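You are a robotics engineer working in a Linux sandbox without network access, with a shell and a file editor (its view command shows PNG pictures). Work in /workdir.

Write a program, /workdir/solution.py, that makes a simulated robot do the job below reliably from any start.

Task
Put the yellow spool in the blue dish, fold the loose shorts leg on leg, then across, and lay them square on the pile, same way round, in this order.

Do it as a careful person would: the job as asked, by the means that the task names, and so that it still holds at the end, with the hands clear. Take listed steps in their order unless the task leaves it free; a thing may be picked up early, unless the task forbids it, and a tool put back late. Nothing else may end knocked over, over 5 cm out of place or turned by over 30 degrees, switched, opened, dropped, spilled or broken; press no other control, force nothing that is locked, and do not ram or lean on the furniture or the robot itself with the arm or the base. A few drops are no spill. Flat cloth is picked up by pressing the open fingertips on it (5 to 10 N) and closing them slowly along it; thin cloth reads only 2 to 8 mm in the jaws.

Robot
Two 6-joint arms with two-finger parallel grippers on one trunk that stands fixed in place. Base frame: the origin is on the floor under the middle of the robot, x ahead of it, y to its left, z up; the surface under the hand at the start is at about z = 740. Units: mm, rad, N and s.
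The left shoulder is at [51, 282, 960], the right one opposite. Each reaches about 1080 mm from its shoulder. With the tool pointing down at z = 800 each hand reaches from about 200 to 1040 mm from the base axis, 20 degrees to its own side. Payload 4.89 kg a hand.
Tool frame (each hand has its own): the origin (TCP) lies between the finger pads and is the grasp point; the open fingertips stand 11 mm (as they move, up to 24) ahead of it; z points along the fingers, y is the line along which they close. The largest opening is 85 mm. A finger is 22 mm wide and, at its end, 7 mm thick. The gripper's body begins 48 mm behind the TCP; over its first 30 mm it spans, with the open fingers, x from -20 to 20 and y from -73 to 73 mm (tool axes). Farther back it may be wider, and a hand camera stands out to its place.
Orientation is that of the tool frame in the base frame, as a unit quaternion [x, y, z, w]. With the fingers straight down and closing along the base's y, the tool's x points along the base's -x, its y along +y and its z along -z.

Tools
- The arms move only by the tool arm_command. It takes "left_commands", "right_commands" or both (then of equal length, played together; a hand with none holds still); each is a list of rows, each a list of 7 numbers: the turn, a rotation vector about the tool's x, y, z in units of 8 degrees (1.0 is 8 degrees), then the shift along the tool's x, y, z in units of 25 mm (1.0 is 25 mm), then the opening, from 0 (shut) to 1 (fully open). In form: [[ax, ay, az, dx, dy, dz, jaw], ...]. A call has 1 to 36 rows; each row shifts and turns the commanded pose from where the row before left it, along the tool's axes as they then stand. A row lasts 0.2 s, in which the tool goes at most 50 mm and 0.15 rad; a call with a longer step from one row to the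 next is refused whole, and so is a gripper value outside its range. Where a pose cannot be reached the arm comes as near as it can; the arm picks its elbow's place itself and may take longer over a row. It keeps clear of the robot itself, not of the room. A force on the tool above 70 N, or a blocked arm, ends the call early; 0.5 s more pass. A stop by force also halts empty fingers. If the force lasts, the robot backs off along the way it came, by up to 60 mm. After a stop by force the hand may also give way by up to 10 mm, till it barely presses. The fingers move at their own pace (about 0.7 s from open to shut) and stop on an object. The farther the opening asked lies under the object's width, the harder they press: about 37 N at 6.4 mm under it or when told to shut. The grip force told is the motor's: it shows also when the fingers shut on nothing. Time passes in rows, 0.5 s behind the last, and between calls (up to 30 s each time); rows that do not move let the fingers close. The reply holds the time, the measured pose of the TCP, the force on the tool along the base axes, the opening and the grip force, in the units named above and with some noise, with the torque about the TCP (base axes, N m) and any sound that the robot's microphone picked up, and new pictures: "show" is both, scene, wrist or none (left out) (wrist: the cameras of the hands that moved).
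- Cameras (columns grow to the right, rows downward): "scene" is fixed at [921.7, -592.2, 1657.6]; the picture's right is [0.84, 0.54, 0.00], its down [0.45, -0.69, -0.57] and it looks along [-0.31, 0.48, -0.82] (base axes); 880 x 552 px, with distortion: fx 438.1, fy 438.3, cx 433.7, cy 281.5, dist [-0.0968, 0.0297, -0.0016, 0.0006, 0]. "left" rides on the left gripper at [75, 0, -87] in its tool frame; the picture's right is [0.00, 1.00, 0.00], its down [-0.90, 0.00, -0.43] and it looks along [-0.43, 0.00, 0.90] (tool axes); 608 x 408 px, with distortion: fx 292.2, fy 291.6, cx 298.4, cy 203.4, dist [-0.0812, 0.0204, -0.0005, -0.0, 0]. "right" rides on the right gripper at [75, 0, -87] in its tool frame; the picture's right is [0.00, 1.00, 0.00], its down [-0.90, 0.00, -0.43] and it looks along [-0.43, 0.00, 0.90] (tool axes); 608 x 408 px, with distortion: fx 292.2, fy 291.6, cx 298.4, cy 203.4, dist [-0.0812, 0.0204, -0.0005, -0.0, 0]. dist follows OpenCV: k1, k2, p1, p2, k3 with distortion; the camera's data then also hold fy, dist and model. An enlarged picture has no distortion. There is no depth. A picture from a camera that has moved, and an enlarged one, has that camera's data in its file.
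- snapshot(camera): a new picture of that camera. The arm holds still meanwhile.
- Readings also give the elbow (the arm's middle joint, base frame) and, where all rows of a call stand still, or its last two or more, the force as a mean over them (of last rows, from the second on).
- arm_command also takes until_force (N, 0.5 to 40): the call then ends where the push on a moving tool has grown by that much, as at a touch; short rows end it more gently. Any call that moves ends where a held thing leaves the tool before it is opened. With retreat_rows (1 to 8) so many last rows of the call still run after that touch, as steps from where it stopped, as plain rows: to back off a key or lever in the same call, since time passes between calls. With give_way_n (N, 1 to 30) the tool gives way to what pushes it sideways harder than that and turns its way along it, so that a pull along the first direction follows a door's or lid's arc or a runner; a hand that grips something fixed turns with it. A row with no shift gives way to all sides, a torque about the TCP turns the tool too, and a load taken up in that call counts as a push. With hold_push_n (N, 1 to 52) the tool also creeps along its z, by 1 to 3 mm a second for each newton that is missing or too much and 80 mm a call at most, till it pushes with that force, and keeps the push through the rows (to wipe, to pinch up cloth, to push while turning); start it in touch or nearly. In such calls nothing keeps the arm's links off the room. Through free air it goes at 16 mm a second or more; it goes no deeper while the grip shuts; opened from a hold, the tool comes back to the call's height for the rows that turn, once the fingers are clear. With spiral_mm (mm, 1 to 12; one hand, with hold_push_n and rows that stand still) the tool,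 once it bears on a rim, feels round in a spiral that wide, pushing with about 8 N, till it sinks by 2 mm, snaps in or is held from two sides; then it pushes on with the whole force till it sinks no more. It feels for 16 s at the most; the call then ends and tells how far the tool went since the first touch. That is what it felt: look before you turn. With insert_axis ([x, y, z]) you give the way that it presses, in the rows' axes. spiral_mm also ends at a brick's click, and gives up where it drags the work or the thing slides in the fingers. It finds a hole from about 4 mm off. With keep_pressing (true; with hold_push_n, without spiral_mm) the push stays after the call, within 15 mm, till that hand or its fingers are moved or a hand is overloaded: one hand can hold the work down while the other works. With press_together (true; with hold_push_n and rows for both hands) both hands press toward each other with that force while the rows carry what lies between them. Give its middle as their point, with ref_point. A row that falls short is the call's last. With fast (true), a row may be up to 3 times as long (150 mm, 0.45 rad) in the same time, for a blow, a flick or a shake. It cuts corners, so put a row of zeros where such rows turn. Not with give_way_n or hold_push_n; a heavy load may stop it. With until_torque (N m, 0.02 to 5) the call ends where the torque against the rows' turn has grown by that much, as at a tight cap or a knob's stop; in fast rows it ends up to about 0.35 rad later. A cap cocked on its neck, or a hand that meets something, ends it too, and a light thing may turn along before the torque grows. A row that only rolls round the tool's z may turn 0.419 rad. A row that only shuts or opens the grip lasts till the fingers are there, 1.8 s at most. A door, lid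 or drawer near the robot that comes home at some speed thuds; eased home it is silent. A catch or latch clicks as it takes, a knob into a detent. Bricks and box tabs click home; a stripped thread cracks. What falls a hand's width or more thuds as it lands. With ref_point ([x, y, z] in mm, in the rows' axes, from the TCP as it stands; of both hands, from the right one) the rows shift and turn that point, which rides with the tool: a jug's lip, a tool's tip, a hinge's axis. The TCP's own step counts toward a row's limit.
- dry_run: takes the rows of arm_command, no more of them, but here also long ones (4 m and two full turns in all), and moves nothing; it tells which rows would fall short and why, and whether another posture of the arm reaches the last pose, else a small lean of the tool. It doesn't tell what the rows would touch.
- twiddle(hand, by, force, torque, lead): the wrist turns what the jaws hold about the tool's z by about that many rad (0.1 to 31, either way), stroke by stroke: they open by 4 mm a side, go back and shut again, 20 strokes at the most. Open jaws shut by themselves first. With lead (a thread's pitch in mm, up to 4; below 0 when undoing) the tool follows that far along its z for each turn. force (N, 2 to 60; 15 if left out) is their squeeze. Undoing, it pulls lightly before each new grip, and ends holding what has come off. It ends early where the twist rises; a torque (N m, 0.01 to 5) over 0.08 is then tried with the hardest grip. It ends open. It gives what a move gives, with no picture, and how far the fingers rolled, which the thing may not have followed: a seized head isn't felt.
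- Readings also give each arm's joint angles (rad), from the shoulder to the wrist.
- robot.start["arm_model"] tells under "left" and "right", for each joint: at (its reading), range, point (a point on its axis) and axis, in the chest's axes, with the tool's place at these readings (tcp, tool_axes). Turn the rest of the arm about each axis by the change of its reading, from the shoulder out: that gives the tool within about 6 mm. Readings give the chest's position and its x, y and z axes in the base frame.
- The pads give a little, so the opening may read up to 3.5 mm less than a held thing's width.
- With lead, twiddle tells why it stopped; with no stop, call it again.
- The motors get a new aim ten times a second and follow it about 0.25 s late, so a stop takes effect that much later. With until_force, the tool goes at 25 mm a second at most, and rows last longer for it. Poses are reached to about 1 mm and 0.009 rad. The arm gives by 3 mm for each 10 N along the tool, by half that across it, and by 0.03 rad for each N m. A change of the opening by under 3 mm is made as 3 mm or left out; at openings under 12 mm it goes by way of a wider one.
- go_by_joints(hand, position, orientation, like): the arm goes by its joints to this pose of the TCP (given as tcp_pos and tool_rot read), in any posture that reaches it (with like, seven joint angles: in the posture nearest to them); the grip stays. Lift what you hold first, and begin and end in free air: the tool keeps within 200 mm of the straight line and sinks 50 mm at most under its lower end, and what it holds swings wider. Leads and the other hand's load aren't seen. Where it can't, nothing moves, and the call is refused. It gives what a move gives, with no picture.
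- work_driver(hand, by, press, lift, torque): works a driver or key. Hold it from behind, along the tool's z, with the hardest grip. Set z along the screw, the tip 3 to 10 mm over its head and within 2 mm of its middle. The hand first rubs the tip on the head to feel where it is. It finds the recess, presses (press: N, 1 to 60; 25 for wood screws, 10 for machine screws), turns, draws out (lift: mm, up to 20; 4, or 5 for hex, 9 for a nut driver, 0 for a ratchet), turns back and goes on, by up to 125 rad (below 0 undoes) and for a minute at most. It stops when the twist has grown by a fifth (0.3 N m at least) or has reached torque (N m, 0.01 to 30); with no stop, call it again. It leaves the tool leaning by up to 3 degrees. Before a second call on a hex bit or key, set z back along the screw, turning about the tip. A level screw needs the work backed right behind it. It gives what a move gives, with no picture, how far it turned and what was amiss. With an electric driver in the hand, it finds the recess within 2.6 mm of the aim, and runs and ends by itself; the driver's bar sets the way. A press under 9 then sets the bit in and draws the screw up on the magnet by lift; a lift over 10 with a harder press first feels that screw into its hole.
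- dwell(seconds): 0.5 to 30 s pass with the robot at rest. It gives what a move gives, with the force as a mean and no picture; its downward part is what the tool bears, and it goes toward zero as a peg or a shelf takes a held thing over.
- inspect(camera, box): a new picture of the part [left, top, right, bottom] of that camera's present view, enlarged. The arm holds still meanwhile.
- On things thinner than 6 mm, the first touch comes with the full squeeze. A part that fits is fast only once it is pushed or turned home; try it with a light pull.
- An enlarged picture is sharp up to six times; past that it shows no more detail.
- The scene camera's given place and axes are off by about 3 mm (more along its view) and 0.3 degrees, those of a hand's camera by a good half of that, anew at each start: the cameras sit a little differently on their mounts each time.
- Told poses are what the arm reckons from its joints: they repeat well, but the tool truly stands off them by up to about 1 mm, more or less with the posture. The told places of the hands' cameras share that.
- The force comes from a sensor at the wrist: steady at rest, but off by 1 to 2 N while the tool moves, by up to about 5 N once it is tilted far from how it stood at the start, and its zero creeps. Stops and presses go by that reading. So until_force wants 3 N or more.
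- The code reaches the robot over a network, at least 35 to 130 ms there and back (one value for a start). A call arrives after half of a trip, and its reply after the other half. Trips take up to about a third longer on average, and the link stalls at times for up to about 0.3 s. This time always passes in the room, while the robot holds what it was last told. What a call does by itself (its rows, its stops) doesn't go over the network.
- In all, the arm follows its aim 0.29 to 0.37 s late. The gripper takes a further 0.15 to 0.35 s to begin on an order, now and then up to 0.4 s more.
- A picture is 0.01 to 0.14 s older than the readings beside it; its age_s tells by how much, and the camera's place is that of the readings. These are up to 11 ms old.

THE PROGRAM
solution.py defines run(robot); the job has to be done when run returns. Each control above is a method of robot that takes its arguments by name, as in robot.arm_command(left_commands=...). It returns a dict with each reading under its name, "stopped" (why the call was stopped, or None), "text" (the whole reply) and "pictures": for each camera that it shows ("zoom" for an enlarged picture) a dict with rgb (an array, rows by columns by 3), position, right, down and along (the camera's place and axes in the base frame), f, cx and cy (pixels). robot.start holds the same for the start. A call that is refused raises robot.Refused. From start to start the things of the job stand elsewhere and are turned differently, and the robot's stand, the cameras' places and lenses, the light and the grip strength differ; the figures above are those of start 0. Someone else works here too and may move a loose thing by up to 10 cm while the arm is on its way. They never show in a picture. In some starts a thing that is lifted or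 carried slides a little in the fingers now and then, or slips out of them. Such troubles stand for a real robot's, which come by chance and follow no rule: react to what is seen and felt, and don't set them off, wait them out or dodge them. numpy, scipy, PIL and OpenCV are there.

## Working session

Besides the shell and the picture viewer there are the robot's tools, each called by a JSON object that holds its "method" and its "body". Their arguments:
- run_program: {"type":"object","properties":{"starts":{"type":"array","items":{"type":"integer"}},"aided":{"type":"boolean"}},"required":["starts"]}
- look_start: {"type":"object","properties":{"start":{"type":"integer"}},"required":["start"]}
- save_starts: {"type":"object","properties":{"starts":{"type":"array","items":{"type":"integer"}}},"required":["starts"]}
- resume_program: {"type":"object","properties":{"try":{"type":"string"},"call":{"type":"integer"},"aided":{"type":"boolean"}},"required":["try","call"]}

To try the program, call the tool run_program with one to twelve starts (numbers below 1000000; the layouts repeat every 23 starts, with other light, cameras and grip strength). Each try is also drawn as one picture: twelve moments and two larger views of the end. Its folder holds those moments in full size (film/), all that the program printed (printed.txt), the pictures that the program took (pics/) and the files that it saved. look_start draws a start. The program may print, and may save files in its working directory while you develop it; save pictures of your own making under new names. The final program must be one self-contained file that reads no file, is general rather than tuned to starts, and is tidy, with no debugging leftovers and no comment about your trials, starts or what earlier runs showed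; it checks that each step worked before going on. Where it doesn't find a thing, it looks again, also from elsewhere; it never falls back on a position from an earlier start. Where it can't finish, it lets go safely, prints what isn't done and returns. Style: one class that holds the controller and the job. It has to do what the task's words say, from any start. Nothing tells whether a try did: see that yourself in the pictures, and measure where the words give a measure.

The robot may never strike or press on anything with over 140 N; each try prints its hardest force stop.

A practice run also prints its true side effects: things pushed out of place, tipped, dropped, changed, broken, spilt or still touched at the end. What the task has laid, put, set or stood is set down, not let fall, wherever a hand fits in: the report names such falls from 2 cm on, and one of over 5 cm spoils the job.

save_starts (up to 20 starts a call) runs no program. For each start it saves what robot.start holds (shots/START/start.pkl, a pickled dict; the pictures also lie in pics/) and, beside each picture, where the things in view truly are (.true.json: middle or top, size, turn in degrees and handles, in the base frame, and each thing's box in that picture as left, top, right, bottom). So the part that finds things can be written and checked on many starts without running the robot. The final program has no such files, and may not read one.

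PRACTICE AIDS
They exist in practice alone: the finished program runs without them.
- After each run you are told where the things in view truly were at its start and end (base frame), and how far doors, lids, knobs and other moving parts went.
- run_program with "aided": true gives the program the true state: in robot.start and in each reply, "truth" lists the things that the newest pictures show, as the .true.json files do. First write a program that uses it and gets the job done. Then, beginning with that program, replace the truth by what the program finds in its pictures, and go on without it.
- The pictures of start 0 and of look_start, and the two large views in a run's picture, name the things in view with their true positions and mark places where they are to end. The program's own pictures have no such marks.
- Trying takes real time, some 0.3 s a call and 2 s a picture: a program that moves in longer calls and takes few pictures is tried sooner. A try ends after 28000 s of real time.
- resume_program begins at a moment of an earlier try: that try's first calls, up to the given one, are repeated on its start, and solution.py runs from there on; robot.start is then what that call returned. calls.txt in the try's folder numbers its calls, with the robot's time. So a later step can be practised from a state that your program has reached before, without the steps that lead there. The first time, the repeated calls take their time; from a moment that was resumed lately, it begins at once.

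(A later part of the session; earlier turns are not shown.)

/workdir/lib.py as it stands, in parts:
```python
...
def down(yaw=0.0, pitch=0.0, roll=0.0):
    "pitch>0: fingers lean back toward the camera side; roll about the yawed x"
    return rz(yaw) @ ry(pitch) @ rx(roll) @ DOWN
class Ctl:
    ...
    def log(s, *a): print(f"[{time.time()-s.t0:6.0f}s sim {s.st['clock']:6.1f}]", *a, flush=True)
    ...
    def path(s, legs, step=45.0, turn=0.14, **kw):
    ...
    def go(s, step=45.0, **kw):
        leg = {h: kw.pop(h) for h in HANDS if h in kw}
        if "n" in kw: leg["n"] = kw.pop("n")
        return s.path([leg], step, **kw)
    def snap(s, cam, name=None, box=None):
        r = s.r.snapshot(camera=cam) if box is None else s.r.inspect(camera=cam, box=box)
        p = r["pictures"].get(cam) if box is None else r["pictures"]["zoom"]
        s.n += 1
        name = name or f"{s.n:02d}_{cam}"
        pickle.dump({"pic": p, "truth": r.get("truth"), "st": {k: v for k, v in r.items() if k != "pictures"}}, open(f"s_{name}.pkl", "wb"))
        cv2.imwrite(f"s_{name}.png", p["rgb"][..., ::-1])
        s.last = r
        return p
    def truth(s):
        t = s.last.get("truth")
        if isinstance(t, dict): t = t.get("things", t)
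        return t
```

{"method": "run_program", "body": {"starts": [0], "aided": true}}

```text
start 0: the program ran to its end; ended at 8 s after 13 calls; force stops 0; side effects: none; picture: runs/003_start0/film.png
truly, at the start (base frame, mm): yellow spool middle [540.0, -40.0, 758.0], turned -140.0 degrees; fold dish top [848.0, -370.0, 744.0], turned -90.0 degrees; loose pinstripe shorts middle [645.0, 306.0, 776.0], its own corners (two of the hem, then the upper outer ends) [[594.0, 303.0, 741.0], [634.0, 191.0, 741.0], [743.0, 212.0, 744.0], [721.0, 361.0, 742.0]], the middle of its top edge [686.0, 239.0, 741.0], 17% lying open
truly, at the end (base frame, mm): yellow spool middle [540.0, -40.0, 758.0], turned -140.0 degrees; fold dish top [848.0, -370.0, 744.0], turned -90.0 degrees; loose pinstripe shorts middle [645.0, 306.0, 776.0], its own corners (two of the hem, then the upper outer ends) [[594.0, 303.0, 741.0], [634.0, 191.0, 741.0], [743.0, 212.0, 744.0], [721.0, 361.0, 742.0]], the middle of its top edge [686.0, 239.0, 741.0], 17% lying open; blue dish middle [848.0, -370.0, 751.0], turned -90.0 degrees; folded pinstripe shorts middle [587.0, -610.0, 764.0], turned -84.0 degrees; folded pinstripe shorts middle [571.0, -621.0, 748.0], turned -86.0 degrees
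loose pinstripe shorts', 'centre': [645.0, 306.0, 776.0], 'corners': [[755.0, 215.0, 743.0], [651.0, 426.0, 741.0], [538.0, 340.0, 793.0], [633.0, 176.0, 741.0]], 'top_z': 866.0, 'own_corners': [[594.0, 303.0, 741.0], [634.0, 191.0, 741.0], [743.0, 212.0, 744.0], [721.0, 361.0, 742.0]], 'lies_open': 0.17, 'neck': [686.0, 239.0, 741.0]}]
[     2s sim    1.9] move {'left': ([620.0, 250.0, 1250.0], 'err', 0.3, 'gap', 85.3, 'F', [0.1, -0.8, 0.6]), 'right': ([620.0, -400.0, 1249.0], 'err', 0.9, 'gap', 85.3, 'F', [0.2, -0.7, -0.2])} 
clock: 1.9
left_tcp_pos: [620.2, 250.2, 1250.1]
left_tool_rot: [0.001, 0.977, 0.0, -0.212]
left_wrist_force: [0.1, -0.8, 0.6]
left_wrist_torque: [0.08, 0.02, -0.08]
left_finger_gap: 85.3
left_gripper_force: 0.1
left_joint angles: [0.054, 0.604, 0.0, 0.426, 0.602, 1.548, 0.045]
left_elbow: [300.9, 400.2, 1310.1]
right_tcp_pos: [620.5, -400.2, 1249.3]
right_tool_rot: [0.0, 0.977, 0.002, -0.213]
right_wrist_force: [0.2, -0.7, -0.2]
right_wrist_torque: [0.05, 0.07, -0.08]
right_finger_gap: 85.3
right_gripper_force: 0.0
right_joint angles: [-0.176, 0.511, 0.0, 0.583, 0.67, 1.639, -0.161]
right_elbow: [266.2, -449.0, 1331.2]
left joints allow a turn about the tool's z of: [2.967, -2.967]
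right joints allow a turn about the tool's z of: [3.142, -2.793]
chest position: [0.1, -0.0, 960.1]
chest axes: [[1.0, 0.0, -0.0002], [0.0, 1.0, 0.0001], [0.0002, -0.0001, 1.0]]
[     4s sim    1.9] snaps
[{'name': 'yellow spool', 'centre': [540.0, -40.0, 758.0], 'size': [35.0, 35.0, 52.0], 'yaw': -140.0, 'tilt': 90, 'foot_top_z': [740.0, 775.0]}, {'name': 'fold dish', 'top': [848.0, -370.0, 744.0], 'size': [104.0, 84.0], 'yaw': -90.0}, {'name': 'loose pinstripe shorts', 'centre': [645.0, 306.0, 776.0], 'corners': [[755.0, 215.0, 743.0], [651.0, 426.0, 741.0], [538.0, 340.0, 793.0], [633.0, 176.0, 741.0]], 'top_z': 866.0, 'own_corners': [[594.0, 303.0, 741.0], [634.0, 191.0, 741.0], [743.0, 212.0, 744.0], [721.0, 361.0, 742.0]], 'lies_open': 0.17, 'neck': [686.0, 239.0, 741.0]}]
[     6s sim    4.0] move {'left': ([658.0, 300.0, 1050.0], 'err', 2.1, 'gap', 85.3, 'F', [0.2, -1.2, 0.3]), 'right': ([638.0, -560.0, 1051.0], 'err', 2.2, 'gap', 85.3, 'F', [0.1, 0.1, 0.3])} 
[     9s sim    4.0] zoom
1.38 times; it has an f, cx and cy of its own
[    12s sim    7.5] move {'left': ([662.0, 20.0, 950.0], 'err', 1.7, 'gap', 85.3, 'F', [-0.6, -0.3, -0.4]), 'right': ([621.0, -300.0, 900.0], 'err', 0.9, 'gap', 85.3, 'F', [-0.1, -0.9, 0.6])} 
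[    16s sim    7.5] zoom
```

```bash
cd /workdir; ls -R runs/003_start0 | head -60; head -c 300 runs/003_start0/printed.txt; cat runs/003_start0/calls.txt
```

```text
runs/003_start0:
calls.txt
film
film.png
pics
printed.txt
s_01_left.pkl
s_01_left.png
s_02_right.pkl
s_02_right.png
s_03_left.pkl
s_03_left.png
s_04_right.pkl
s_04_right.png
s_05_left.pkl
s_05_left.png
s_06_right.pkl
s_06_right.png
s_07_left.pkl
s_07_left.png
s_08_right.pkl
s_08_right.png
s_09_left.pkl
s_09_left.png
s_10_right.pkl
s_10_right.png
solution.py

runs/003_start0/film:
00_0s.png
01_0s.png
02_0s.png
03_8s.png
04_8s.png
05_8s.png
06_8s.png
07_8s.png
08_8s.png
09_8s.png
10_8s.png
11_8s.png

runs/003_start0/pics:
000_left.json
000_left.png
000_right.json
000_right.png
000_scene.json
000_scene.png
002_left.json
002_left.png
003_right.json
003_right.png
005_left.json
005_left.png
006_right.json
006_right.png
007_zoom.json
007_zoom.png
008_zoom.json
/workdir/runs/003_start0 [{'name': 'yellow spool', 'centre': [540.0, -40.0, 758.0], 'size': [35.0, 35.0, 52.0], 'yaw': -140.0, 'tilt': 90, 'foot_top_z': [740.0, 775.0]}, {'name': 'fold dish', 'top': [848.0, -370.0, 744.0], 'size': [104.0, 84.0], 'yaw': -90.0}, {'name': 'loose pinstripe shorts', 'cen1 1.9 s arm_command
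2 2.0 s snapshot
3 2.1 s snapshot
4 4.0 s arm_command
5 4.1 s snapshot
6 4.1 s snapshot
7 4.3 s inspect
8 4.3 s inspect
9 7.5 s arm_command
10 7.6 s snapshot
11 7.6 s snapshot
12 7.7 s inspect
13 7.8 s inspect
```

View /workdir/runs/003_start0/film.png

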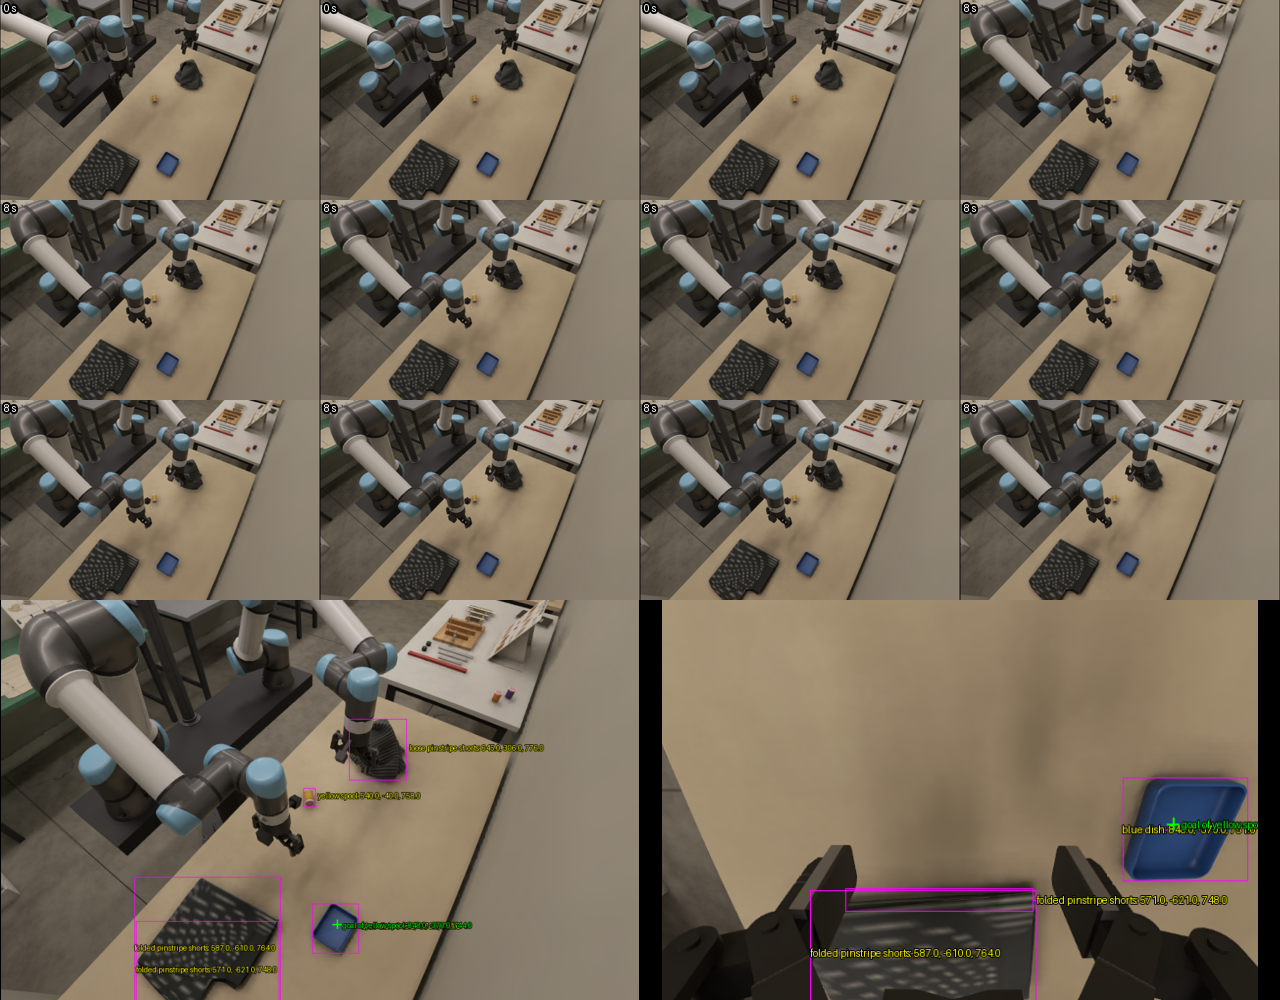

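```bash
cd /workdir; cat > sheet.py <<'EOF'
import sys, cv2, numpy as np, os
def sheet(files, out, cols=3, w=608, h=408):
    ims=[]
    for f in files:
        im=cv2.imread(f) if isinstance(f,str) else f
        s=min(w/im.shape[1],h/im.shape[0]); im=cv2.resize(im,None,fx=s,fy=s,interpolation=cv2.INTER_AREA)
        c=np.zeros((h,w,3),np.uint8); c[:im.shape[0],:im.shape[1]]=im[:h,:w]
        if isinstance(f,str): cv2.putText(c,'/'.join(f.split('/')[-2:])[:-4][-40:],(4,16),0,0.5,(0,255,255),1)
        ims.append(c)
    while len(ims)%cols: ims.append(np.zeros_like(ims[0]))
    cv2.imwrite(out,np.vstack([np.hstack(ims[i:i+cols]) for i in range(0,len(ims),cols)]))
if __name__=="__main__":
    cols=int(sys.argv[2]); w=int(sys.argv[3]); h=int(sys.argv[4])
    sheet(sys.argv[5:],sys.argv[1],cols,w,h)
EOF
python3 sheet.py v/a.jpg 2 760 510 runs/003_start0/s_0[1-6]*.png; python3 -c "
import cv2,glob
for f in sorted(glob.glob('runs/003_start0/s_*.png')): print(f,cv2.imread(f).shape)"; cat runs/003_start0/pics/007_zoom.json
```

```text
runs/003_start0/s_01_left.png (408, 608, 3)
runs/003_start0/s_02_right.png (408, 608, 3)
runs/003_start0/s_03_left.png (408, 608, 3)
runs/003_start0/s_04_right.png (408, 608, 3)
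runs/003_start0/s_05_left.png (410, 608, 3)
runs/003_start0/s_06_right.png (410, 608, 3)
runs/003_start0/s_07_left.png (408, 608, 3)
runs/003_start0/s_08_right.png (408, 608, 3)
runs/003_start0/s_09_left.png (410, 608, 3)
runs/003_start0/s_10_right.png (410, 608, 3)
{"position": [618.1, 299.7, 1157.5], "right": [0.0014, 1.0, -0.0012], "down": [0.9962, -0.0013, 0.0869], "along": [0.0869, -0.0013, -0.9962], "f": 455.1, "cx": 301.2, "cy": 335.0, "age_s": 0.033}
```

View /workdir/v/a.jpg

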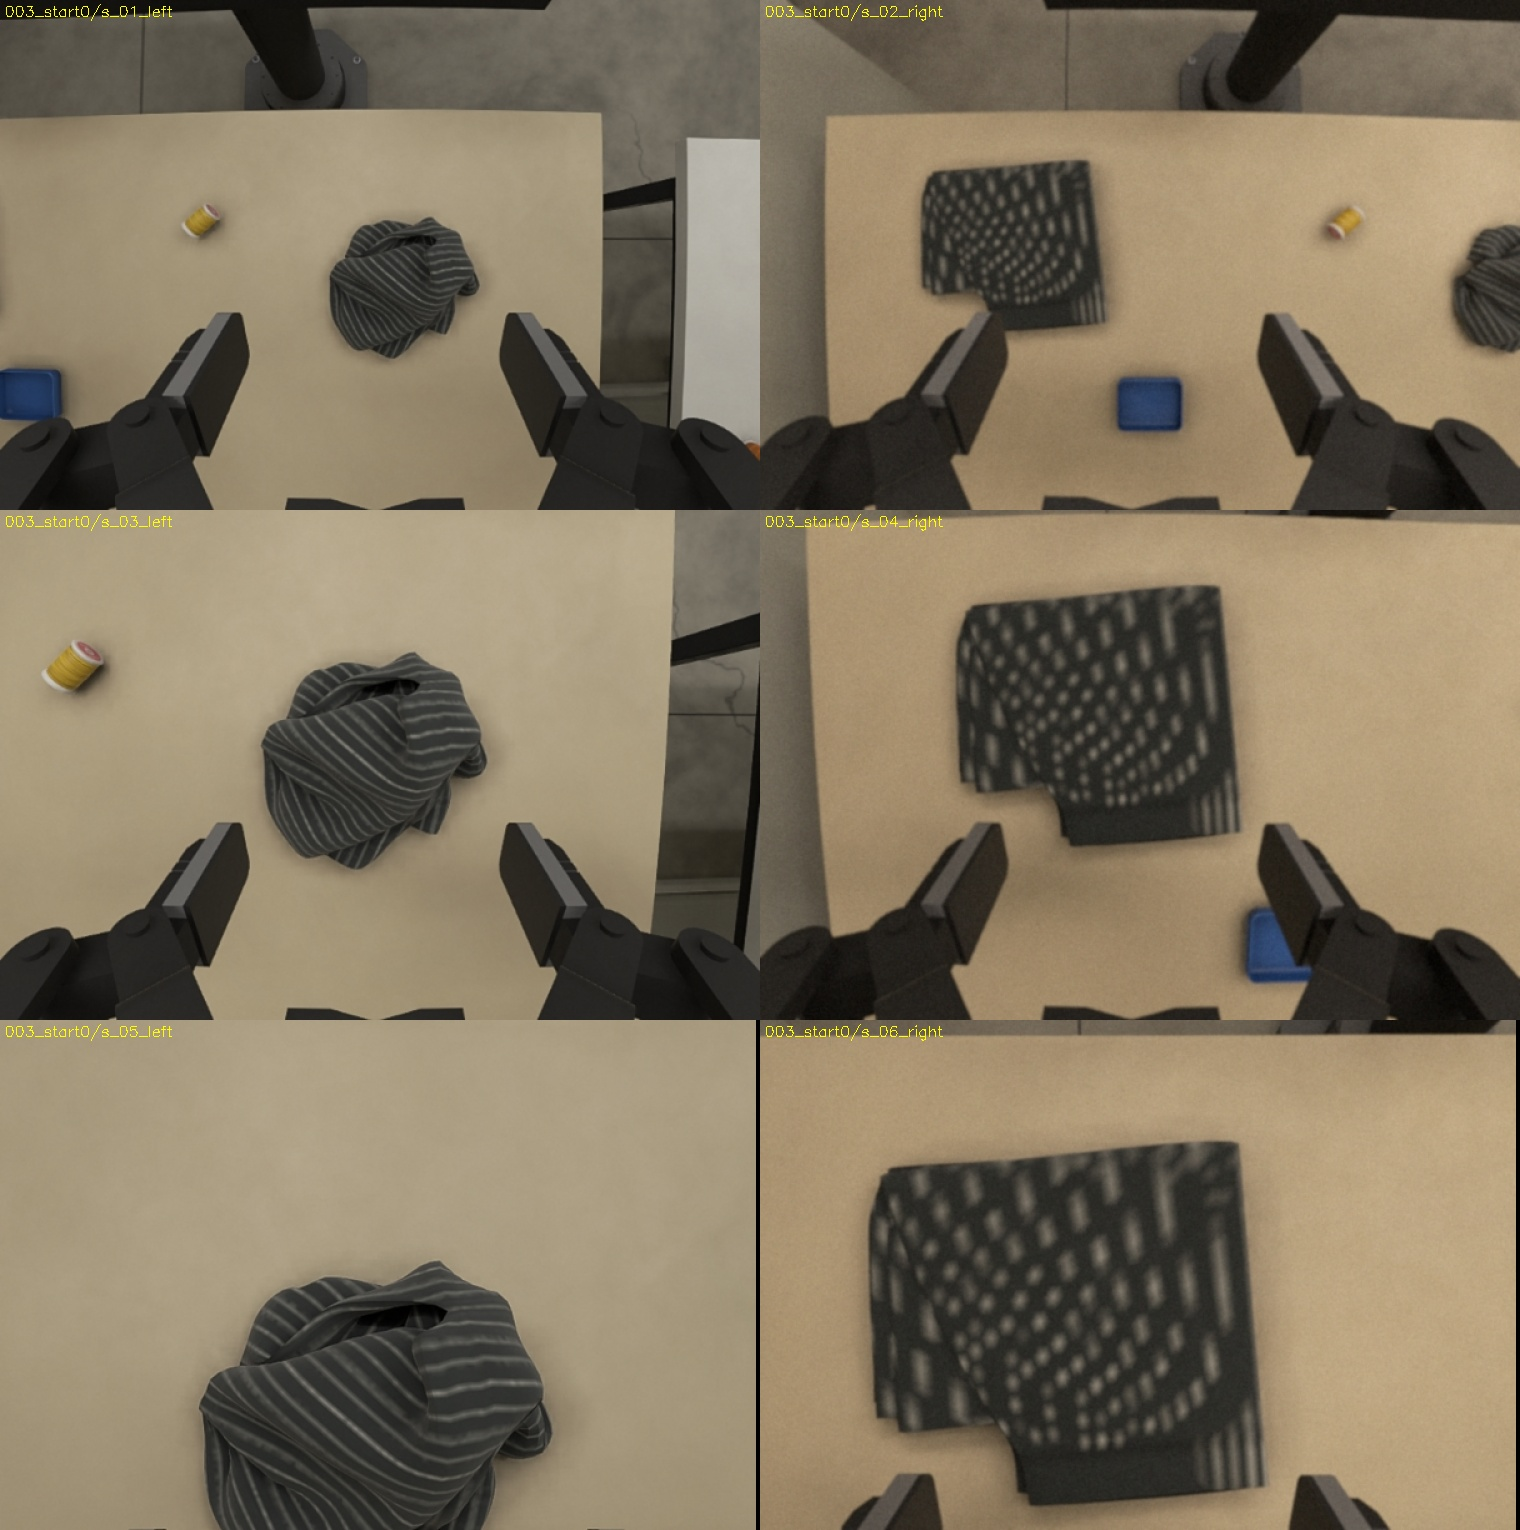

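```bash
cd /workdir; cat >> lib.py <<'EOF'
def look_rot(along, up_hint=(0,0,1)):
    "tool rotation so that the hand camera looks along `along`, picture-up toward up_hint"
    a = np.array(along, float); a /= np.linalg.norm(a)
    d = -np.array(up_hint, float); d -= a*(a@d); d /= np.linalg.norm(d)
    r = np.cross(d, a)
    cam_t = np.array([[0,1,0],[-0.9025,0,-0.4307],[-0.4307,0,0.9025]]).T
    return np.column_stack([r, d, a]) @ cam_t.T
def cloth(c):
    for t in c.truth() or []:
        if t["name"].startswith("loose"): return {k: t[k] for k in ("own_corners","neck","lies_open","top_z") if k in t}
EOF
cat > solution.py <<'EOF'
import sys, os
sys.path.insert(0, "/workdir")
from lib import *
def run(robot):
    c = Ctl(robot)
    c.go(left=([645, 306, 900], down(0, 0)), right=([620, -400, 1100], down(0, 0)))
    c.go(left=([645, 306, 800],), until_force=8)
    c.snap("left")
    c.go(left=(None, None, 0.0), n=5)
    c.snap("left"); print(cloth(c))
    c.go(left=([645, 250, 1100],))
    c.snap("scene"); print(cloth(c))
    c.go(left=([620, 150, 1400],), right=([620, -450, 1050], look_rot([0, 1, 0])))
    print(c.st["text"])
    c.snap("scene"); c.snap("right"); print(cloth(c))
    robot.dwell(seconds=2); c.log("dwell")
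    c.snap("right"); print(cloth(c))
    c.go(left=(None, down(90)))
    c.snap("right"); print(cloth(c))
    c.go(left=(None, down(-90)))
    c.snap("right"); print(cloth(c))
    c.snap("left")
EOF
```

```text
(no output)
```

{"method": "run_program", "body": {"starts": [0], "aided": true}}

```text
start 0: the program ran to its end; ended at 29 s after 17 calls; force stops 0; side effects: suit shorts is still touched; picture: runs/004_start0/film.png
truly, at the start (base frame, mm): yellow spool middle [540.0, -40.0, 758.0], turned -140.0 degrees; fold dish top [848.0, -370.0, 744.0], turned -90.0 degrees; loose pinstripe shorts middle [645.0, 306.0, 776.0], its own corners (two of the hem, then the upper outer ends) [[594.0, 303.0, 741.0], [634.0, 191.0, 741.0], [743.0, 212.0, 744.0], [721.0, 361.0, 742.0]], the middle of its top edge [686.0, 239.0, 741.0], 17% lying open
truly, at the end (base frame, mm): yellow spool middle [540.0, -40.0, 758.0], turned -140.0 degrees; fold dish top [848.0, -370.0, 744.0], turned -90.0 degrees; loose pinstripe shorts middle [626.0, 167.0, 1233.0], its own corners (two of the hem, then the upper outer ends) [[569.0, 249.0, 969.0], [556.0, 166.0, 1191.0], [581.0, 106.0, 1197.0], [640.0, 114.0, 1136.0]], the middle of its top edge [585.0, 133.0, 1231.0], 11% lying open; folded pinstripe shorts middle [587.0, -610.0, 764.0], turned -84.0 degrees; folded pinstripe shorts middle [571.0, -621.0, 748.0], turned -86.0 degrees; blue dish middle [848.0, -370.0, 751.0], turned -90.0 degrees
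n': 0.17, 'top_z': 821.0}
[    81s sim   13.0] move {'left': ([647.0, 250.0, 1098.0], 'err', 3.1, 'gap', 11.7, 'F', [-0.4, 0.2, -2.3])} 
{'own_corners': [[593.0, 275.0, 768.0], [645.0, 181.0, 938.0], [708.0, 210.0, 942.0], [697.0, 260.0, 893.0]], 'neck': [683.0, 210.0, 985.0], 'lies_open': 0.11, 'top_z': 1116.0}
[   112s sim   17.7] move {'left': ([624.0, 162.0, 1361.0], 'err', 40.7, 'gap', 11.7, 'F', [0.6, 0.9, -2.9]), 'right': ([620.0, -444.0, 1056.0], 'err', 8.8, 'gap', 85.3, 'F', [-0.1, -1.1, 0.2])} 
clock: 17.7
left_tcp_pos: [624.0, 162.4, 1361.4]
left_tool_rot: [0.001, 1.0, -0.002, 0.002]
left_wrist_force: [0.6, 0.9, -2.9]
left_wrist_torque: [-0.14, 0.1, 0.0]
left_finger_gap: 11.7
left_gripper_force: 35.0
left_joint angles: [0.209, 0.654, 0.0, 0.021, 0.681, 1.569, 0.208]
left_elbow: [312.0, 359.0, 1297.1]
left hand out of reach, approached as far as the arm can: row 15 (row 15: joint 3 at its end (1 is at the shoulder); short by 4.0 mm and 0.0 rad)
right_tcp_pos: [620.1, -443.5, 1055.9]
right_tool_rot: [-0.352, -0.504, -0.557, 0.559]
right_wrist_force: [-0.1, -1.1, 0.2]
right_wrist_torque: [-0.13, -0.05, -0.13]
right_finger_gap: 85.3
right_gripper_force: 0.1
right_joint angles: [-0.607, 0.829, 0.0, 1.152, 0.068, 0.813, -0.414]
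right_elbow: [321.0, -593.1, 1247.1]
left joints allow a turn about the tool's z of: [3.142, -2.793]
right joints allow a turn about the tool's z of: [3.491, -2.618]
chest position: [-0.1, 0.1, 960.1]
chest axes: [[1.0, 0.0, -0.0001], [0.0, 1.0, 0.0], [0.0001, 0.0, 1.0]]
{'own_corners': [[567.0, 187.0, 1031.0], [622.0, 89.0, 1204.0], [685.0, 118.0, 1208.0], [673.0, 166.0, 1155.0]], 'neck': [660.0, 120.0, 1250.0], 'lies_open': 0.11, 'top_z': 1380.0}
[   130s sim   17.7] dwell
{'own_corners': [[565.0, 183.0, 1031.0], [622.0, 89.0, 1204.0], [685.0, 118.0, 1207.0], [673.0, 166.0, 1156.0]], 'neck': [660.0, 120.0, 1250.0], 'lies_open': 0.11, 'top_z': 1380.0}
[   156s sim   23.8] move {'left': ([623.0, 162.0, 1361.0], 'err', 1.1, 'gap', 11.2, 'F', [-0.7, 0.4, -2.3])} 
{'own_corners': [[601.0, 104.0, 1026.0], [696.0, 159.0, 1200.0], [666.0, 223.0, 1203.0], [621.0, 208.0, 1149.0]], 'neck': [664.0, 197.0, 1243.0], 'lies_open': 0.11, 'top_z': 1378.0}
[   202s sim   29.2] move {'left': ([623.0, 163.0, 1360.0], 'err', 0.3, 'gap', 10.4, 'F', [-0.9, -0.3, -2.9])} 
{'own_corners': [[570.0, 253.0, 969.0], [556.0, 167.0, 1192.0], [581.0, 107.0, 1197.0], [639.0, 115.0, 1136.0]], 'neck': [585.0, 133.0, 1231.0], 'lies_open': 0.11, 'top_z': 1377.0}
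```

```bash
cd /workdir; head -8 runs/004_start0/printed.txt; python3 sheet.py v/a.jpg 3 608 408 runs/004_start0/s_*.png
```

```text
[     1s sim    1.8] move {'left': ([645.0, 306.0, 900.0], 'err', 0.3, 'gap', 85.3, 'F', [-0.5, -0.9, -0.2]), 'right': ([620.0, -400.0, 1100.0], 'err', 0.4, 'gap', 85.3, 'F', [-0.5, 0.0, -0.1])} 
[    22s sim    6.5] move {'left': ([645.0, 306.0, 801.0], 'err', 1.0, 'gap', 85.3, 'F', [-0.2, 0.1, 2.8])} 
[    62s sim   10.8] move {'left': ([644.0, 305.0, 802.0], 'err', 1.1, 'gap', 12.7, 'F', [-0.5, -1.5, 5.0])} 
{'own_corners': [[594.0, 303.0, 741.0], [634.0, 191.0, 742.0], [743.0, 207.0, 744.0], [721.0, 361.0, 742.0]], 'neck': [687.0, 240.0, 742.0], 'lies_open': 0.17, 'top_z': 821.0}
[    81s sim   13.0] move {'left': ([647.0, 250.0, 1098.0], 'err', 3.1, 'gap', 11.7, 'F', [-0.4, 0.2, -2.3])} 
{'own_corners': [[593.0, 275.0, 768.0], [645.0, 181.0, 938.0], [708.0, 210.0, 942.0], [697.0, 260.0, 893.0]], 'neck': [683.0, 210.0, 985.0], 'lies_open': 0.11, 'top_z': 1116.0}
[   112s sim   17.7] move {'left': ([624.0, 162.0, 1361.0], 'err', 40.7, 'gap', 11.7, 'F', [0.6, 0.9, -2.9]), 'right': ([620.0, -444.0, 1056.0], 'err', 8.8, 'gap', 85.3, 'F', [-0.1, -1.1, 0.2])} 
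clock: 17.7
```

View /workdir/v/a.jpg

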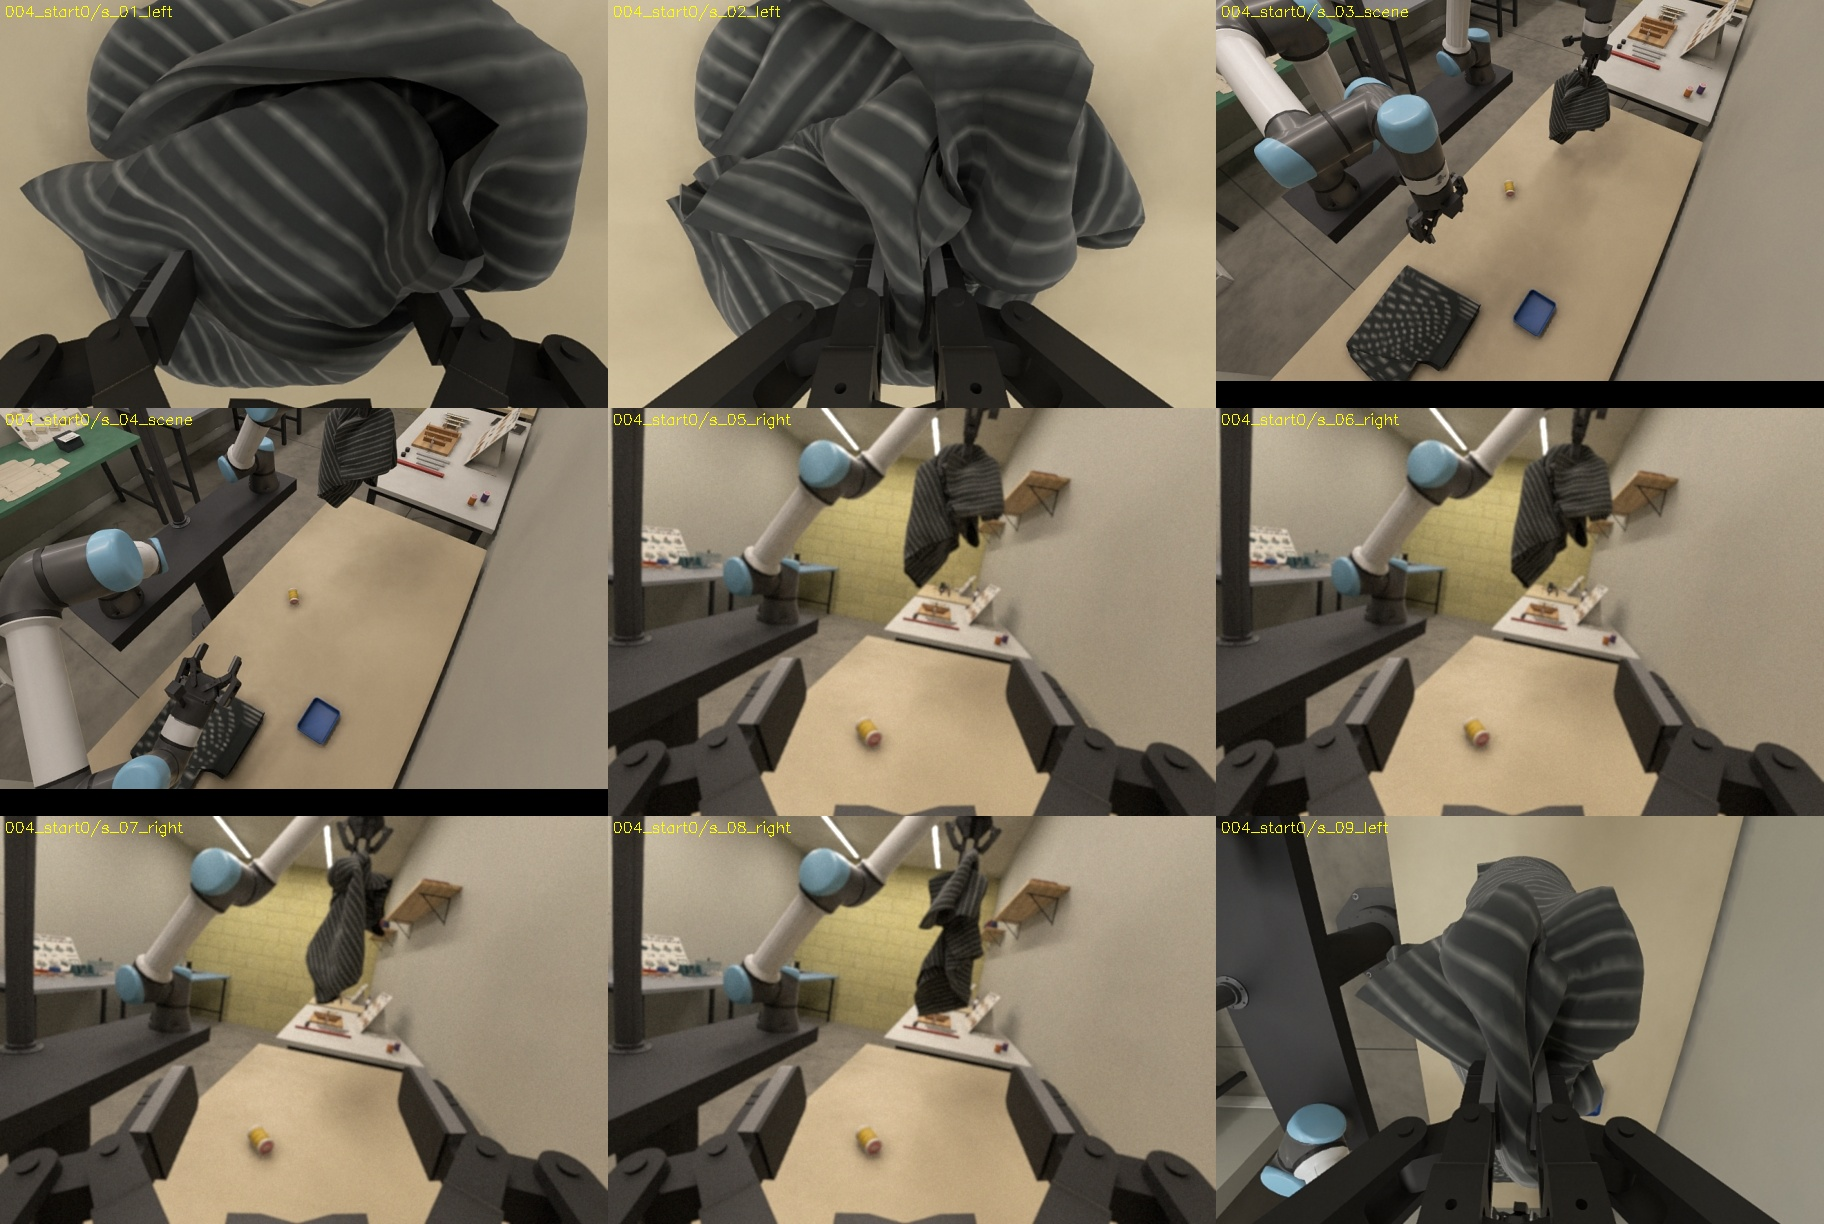

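```bash
cd /workdir; cat > t1.py <<'EOF'
import pickle, numpy as np, cv2, json
from sheet import sheet
def project(p, P):
    d = P - p["position"]; z = d@p["along"]; zz=np.maximum(z,1e-3); x = d@p["right"]/zz; y = d@p["down"]/zz
    r2 = x*x+y*y; ok=(z>1)&(r2<2.2)
    if "dist" in p:
        k1,k2,p1,p2,k3 = p["dist"]; s = 1+r2*(k1+r2*(k2+r2*k3))
        x,y = x*s+2*p1*x*y+p2*(r2+2*x*x), y*s+p1*(r2+2*y*y)+2*p2*x*y
    return np.where(ok,p["f"]*x+p["cx"],-9), np.where(ok,p.get("fy",p["f"])*y+p["cy"],-9)
X,Y=np.meshgrid(np.arange(1200,100,-4.),np.arange(1000,-1300,-4.),indexing="ij")
G=np.dstack([X,Y,np.full_like(X,740)])
ims=[]
for i in range(23):
    d=pickle.load(open(f"shots/{i}/start.pkl","rb"))
    out=np.zeros(X.shape+(3,),np.uint8)
    for c in ("left","right","scene"):
        p=d["pictures"][c]; u,v=project(p,G); h,w=p["rgb"].shape[:2]
        ok=(u>0)&(v>0)&(u<w-1)&(v<(h-1 if c=="scene" else 245))&(out.sum(2)==0)
        o=cv2.remap(p["rgb"],u.astype("f"),v.astype("f"),1); out[ok]=o[ok]
    out=out[...,::-1].copy()
    for x in range(200,1200,200): cv2.line(out,(0,(1200-x)//4),(10,(1200-x)//4),(0,0,255),1)
    cv2.line(out,(250,0),(250,300),(0,0,255),1)
    cv2.putText(out,str(i),(10,25),0,.8,(0,0,255),2); ims.append(out)
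    print(i,d["left_tcp_pos"],d["right_tcp_pos"],d["chest position"],d["pictures"]["left"]["rgb"].shape,d["pictures"]["left"]["f"],d["pictures"]["right"]["f"], np.round(d["pictures"]["left"]["position"]-d["left_tcp_pos"]), np.round(d["pictures"]["left"]["along"],2), d["arm_model"]["left"]["point"][0])
sheet(ims,"v/a.jpg",4,460,220)
EOF
python3 t1.py
```

```text
0 [605.1, 251.2, 1023.0] [507.2, -238.5, 1099.6] [-0.1, 0.1, 960.1] (408, 608, 3) 292.2 292.2 [-75.  -1.  87.] [ 0.43 -0.   -0.9 ] [60.0, 420.0, 0.0]
1 [673.2, 361.1, 1062.5] [594.4, -151.6, 1077.8] [0.1, 0.0, 959.9] (408, 608, 3) 292.2 292.2 [-74.   0.  87.] [ 0.43 -0.   -0.9 ] [60.0, 420.0, 0.0]
2 [517.1, 216.8, 1108.2] [584.7, -295.3, 1109.7] [0.1, 0.0, 960.1] (408, 608, 3) 292.2 292.2 [-76.   0.  87.] [ 0.43 -0.   -0.9 ] [60.0, 420.0, 0.0]
3 [547.7, 335.9, 1014.4] [618.1, -191.6, 1103.4] [0.0, -0.1, 960.1] (408, 608, 3) 292.2 292.2 [-76.  -0.  87.] [ 0.43 -0.   -0.9 ] [60.0, 420.0, 0.0]
4 [555.5, 419.8, 1077.8] [611.5, -96.9, 1012.3] [-0.1, -0.1, 960.1] (408, 608, 3) 292.2 292.2 [-74.  -0.  87.] [ 0.43 -0.   -0.9 ] [60.0, 420.0, 0.0]
5 [590.8, 153.5, 1040.5] [659.6, -369.9, 1019.0] [0.0, 0.2, 960.1] (408, 608, 3) 292.2 292.2 [-74.   1.  87.] [ 0.43 -0.   -0.9 ] [60.0, 420.0, 0.0]
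6 [532.7, 175.1, 1110.6] [511.3, -229.7, 1094.7] [-0.1, 0.0, 960.1] (408, 608, 3) 292.2 292.2 [-75.   0.  87.] [ 0.43 -0.   -0.9 ] [60.0, 420.0, 0.0]
7 [550.2, 106.0, 1054.1] [579.8, -476.1, 1107.3] [-0.2, 0.1, 960.1] (408, 608, 3) 292.2 292.2 [-75.   0.  87.] [ 0.43  0.   -0.9 ] [60.0, 420.0, 0.0]
8 [582.5, 294.6, 1021.7] [550.5, -104.6, 1089.2] [-0.1, 0.0, 959.9] (408, 608, 3) 292.2 292.2 [-76.   0.  87.] [ 0.43 -0.   -0.9 ] [60.0, 420.0, 0.0]
9 [539.6, 269.0, 1071.6] [619.9, -193.8, 1100.1] [-0.0, -0.1, 960.0] (408, 608, 3) 292.2 292.2 [-75.  -0.  87.] [ 0.43 -0.   -0.9 ] [60.0, 420.0, 0.0]
10 [557.6, 53.2, 1059.9] [547.6, -405.0, 1011.7] [0.1, 0.2, 960.1] (408, 608, 3) 292.2 292.2 [-76.   1.  87.] [ 0.43 -0.   -0.9 ] [60.0, 420.0, 0.0]
11 [627.7, 252.4, 1024.0] [565.9, -282.0, 1007.0] [0.1, -0.1, 959.9] (408, 608, 3) 292.2 292.2 [-74.  -0.  87.] [ 0.43  0.   -0.9 ] [60.0, 420.0, 0.0]
12 [532.6, 175.3, 1073.8] [561.2, -196.1, 1106.9] [0.1, 0.1, 960.1] (408, 608, 3) 292.2 292.2 [-76.  -0.  87.] [ 0.43  0.   -0.9 ] [60.0, 420.0, 0.0]
13 [489.6, 273.0, 1109.6] [519.4, -209.9, 1019.3] [0.0, -0.1, 960.0] (408, 608, 3) 292.2 292.2 [-75.   0.  87.] [ 0.43 -0.   -0.9 ] [60.0, 420.0, 0.0]
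14 [592.3, 264.5, 1055.9] [562.6, -284.8, 1023.9] [0.2, 0.1, 960.1] (408, 608, 3) 292.2 292.2 [-74.  -0.  87.] [ 0.43 -0.   -0.9 ] [60.0, 420.0, 0.0]
15 [535.4, 165.4, 1103.3] [656.5, -353.8, 1057.4] [-0.1, -0.1, 959.9] (408, 608, 3) 292.2 292.2 [-75.   1.  87.] [ 0.43 -0.   -0.9 ] [60.0, 420.0, 0.0]
16 [621.5, 320.7, 1043.7] [540.4, -148.3, 1075.8] [-0.1, 0.1, 960.0] (408, 608, 3) 292.2 292.2 [-75.  -1.  87.] [ 0.43 -0.   -0.9 ] [60.0, 420.0, 0.0]
17 [519.9, 209.4, 1070.9] [605.3, -180.5, 1021.1] [-0.0, 0.1, 959.9] (408, 608, 3) 292.2 292.2 [-75.   1.  87.] [ 0.43  0.   -0.9 ] [60.0, 420.0, 0.0]
18 [649.7, 113.2, 1022.8] [522.5, -437.9, 1057.2] [-0.0, -0.0, 959.9] (408, 608, 3) 292.2 292.2 [-76.  -0.  87.] [ 0.43  0.   -0.9 ] [60.0, 420.0, 0.0]
19 [581.6, 264.7, 1022.5] [570.2, -193.5, 1039.9] [0.2, 0.1, 960.2] (408, 608, 3) 292.2 292.2 [-75.   0.  87.] [ 0.43  0.   -0.9 ] [60.0, 420.0, 0.0]
20 [493.9, 353.4, 1008.0] [543.3, -136.5, 1068.4] [0.0, -0.0, 960.1] (408, 608, 3) 292.2 292.2 [-75.  -1.  87.] [ 0.43  0.   -0.9 ] [60.0, 420.0, 0.0]
21 [512.0, 228.4, 1082.5] [563.6, -305.6, 1059.3] [0.0, -0.1, 960.0] (408, 608, 3) 292.2 292.2 [-74.   0.  87.] [ 0.43  0.   -0.9 ] [60.0, 420.0, 0.0]
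22 [537.2, 159.4, 1080.9] [641.0, -272.8, 1053.0] [-0.2, -0.0, 960.1] (408, 608, 3) 292.2 292.2 [-75.   1.  87.] [ 0.43 -0.   -0.9 ] [60.0, 420.0, 0.0]
```

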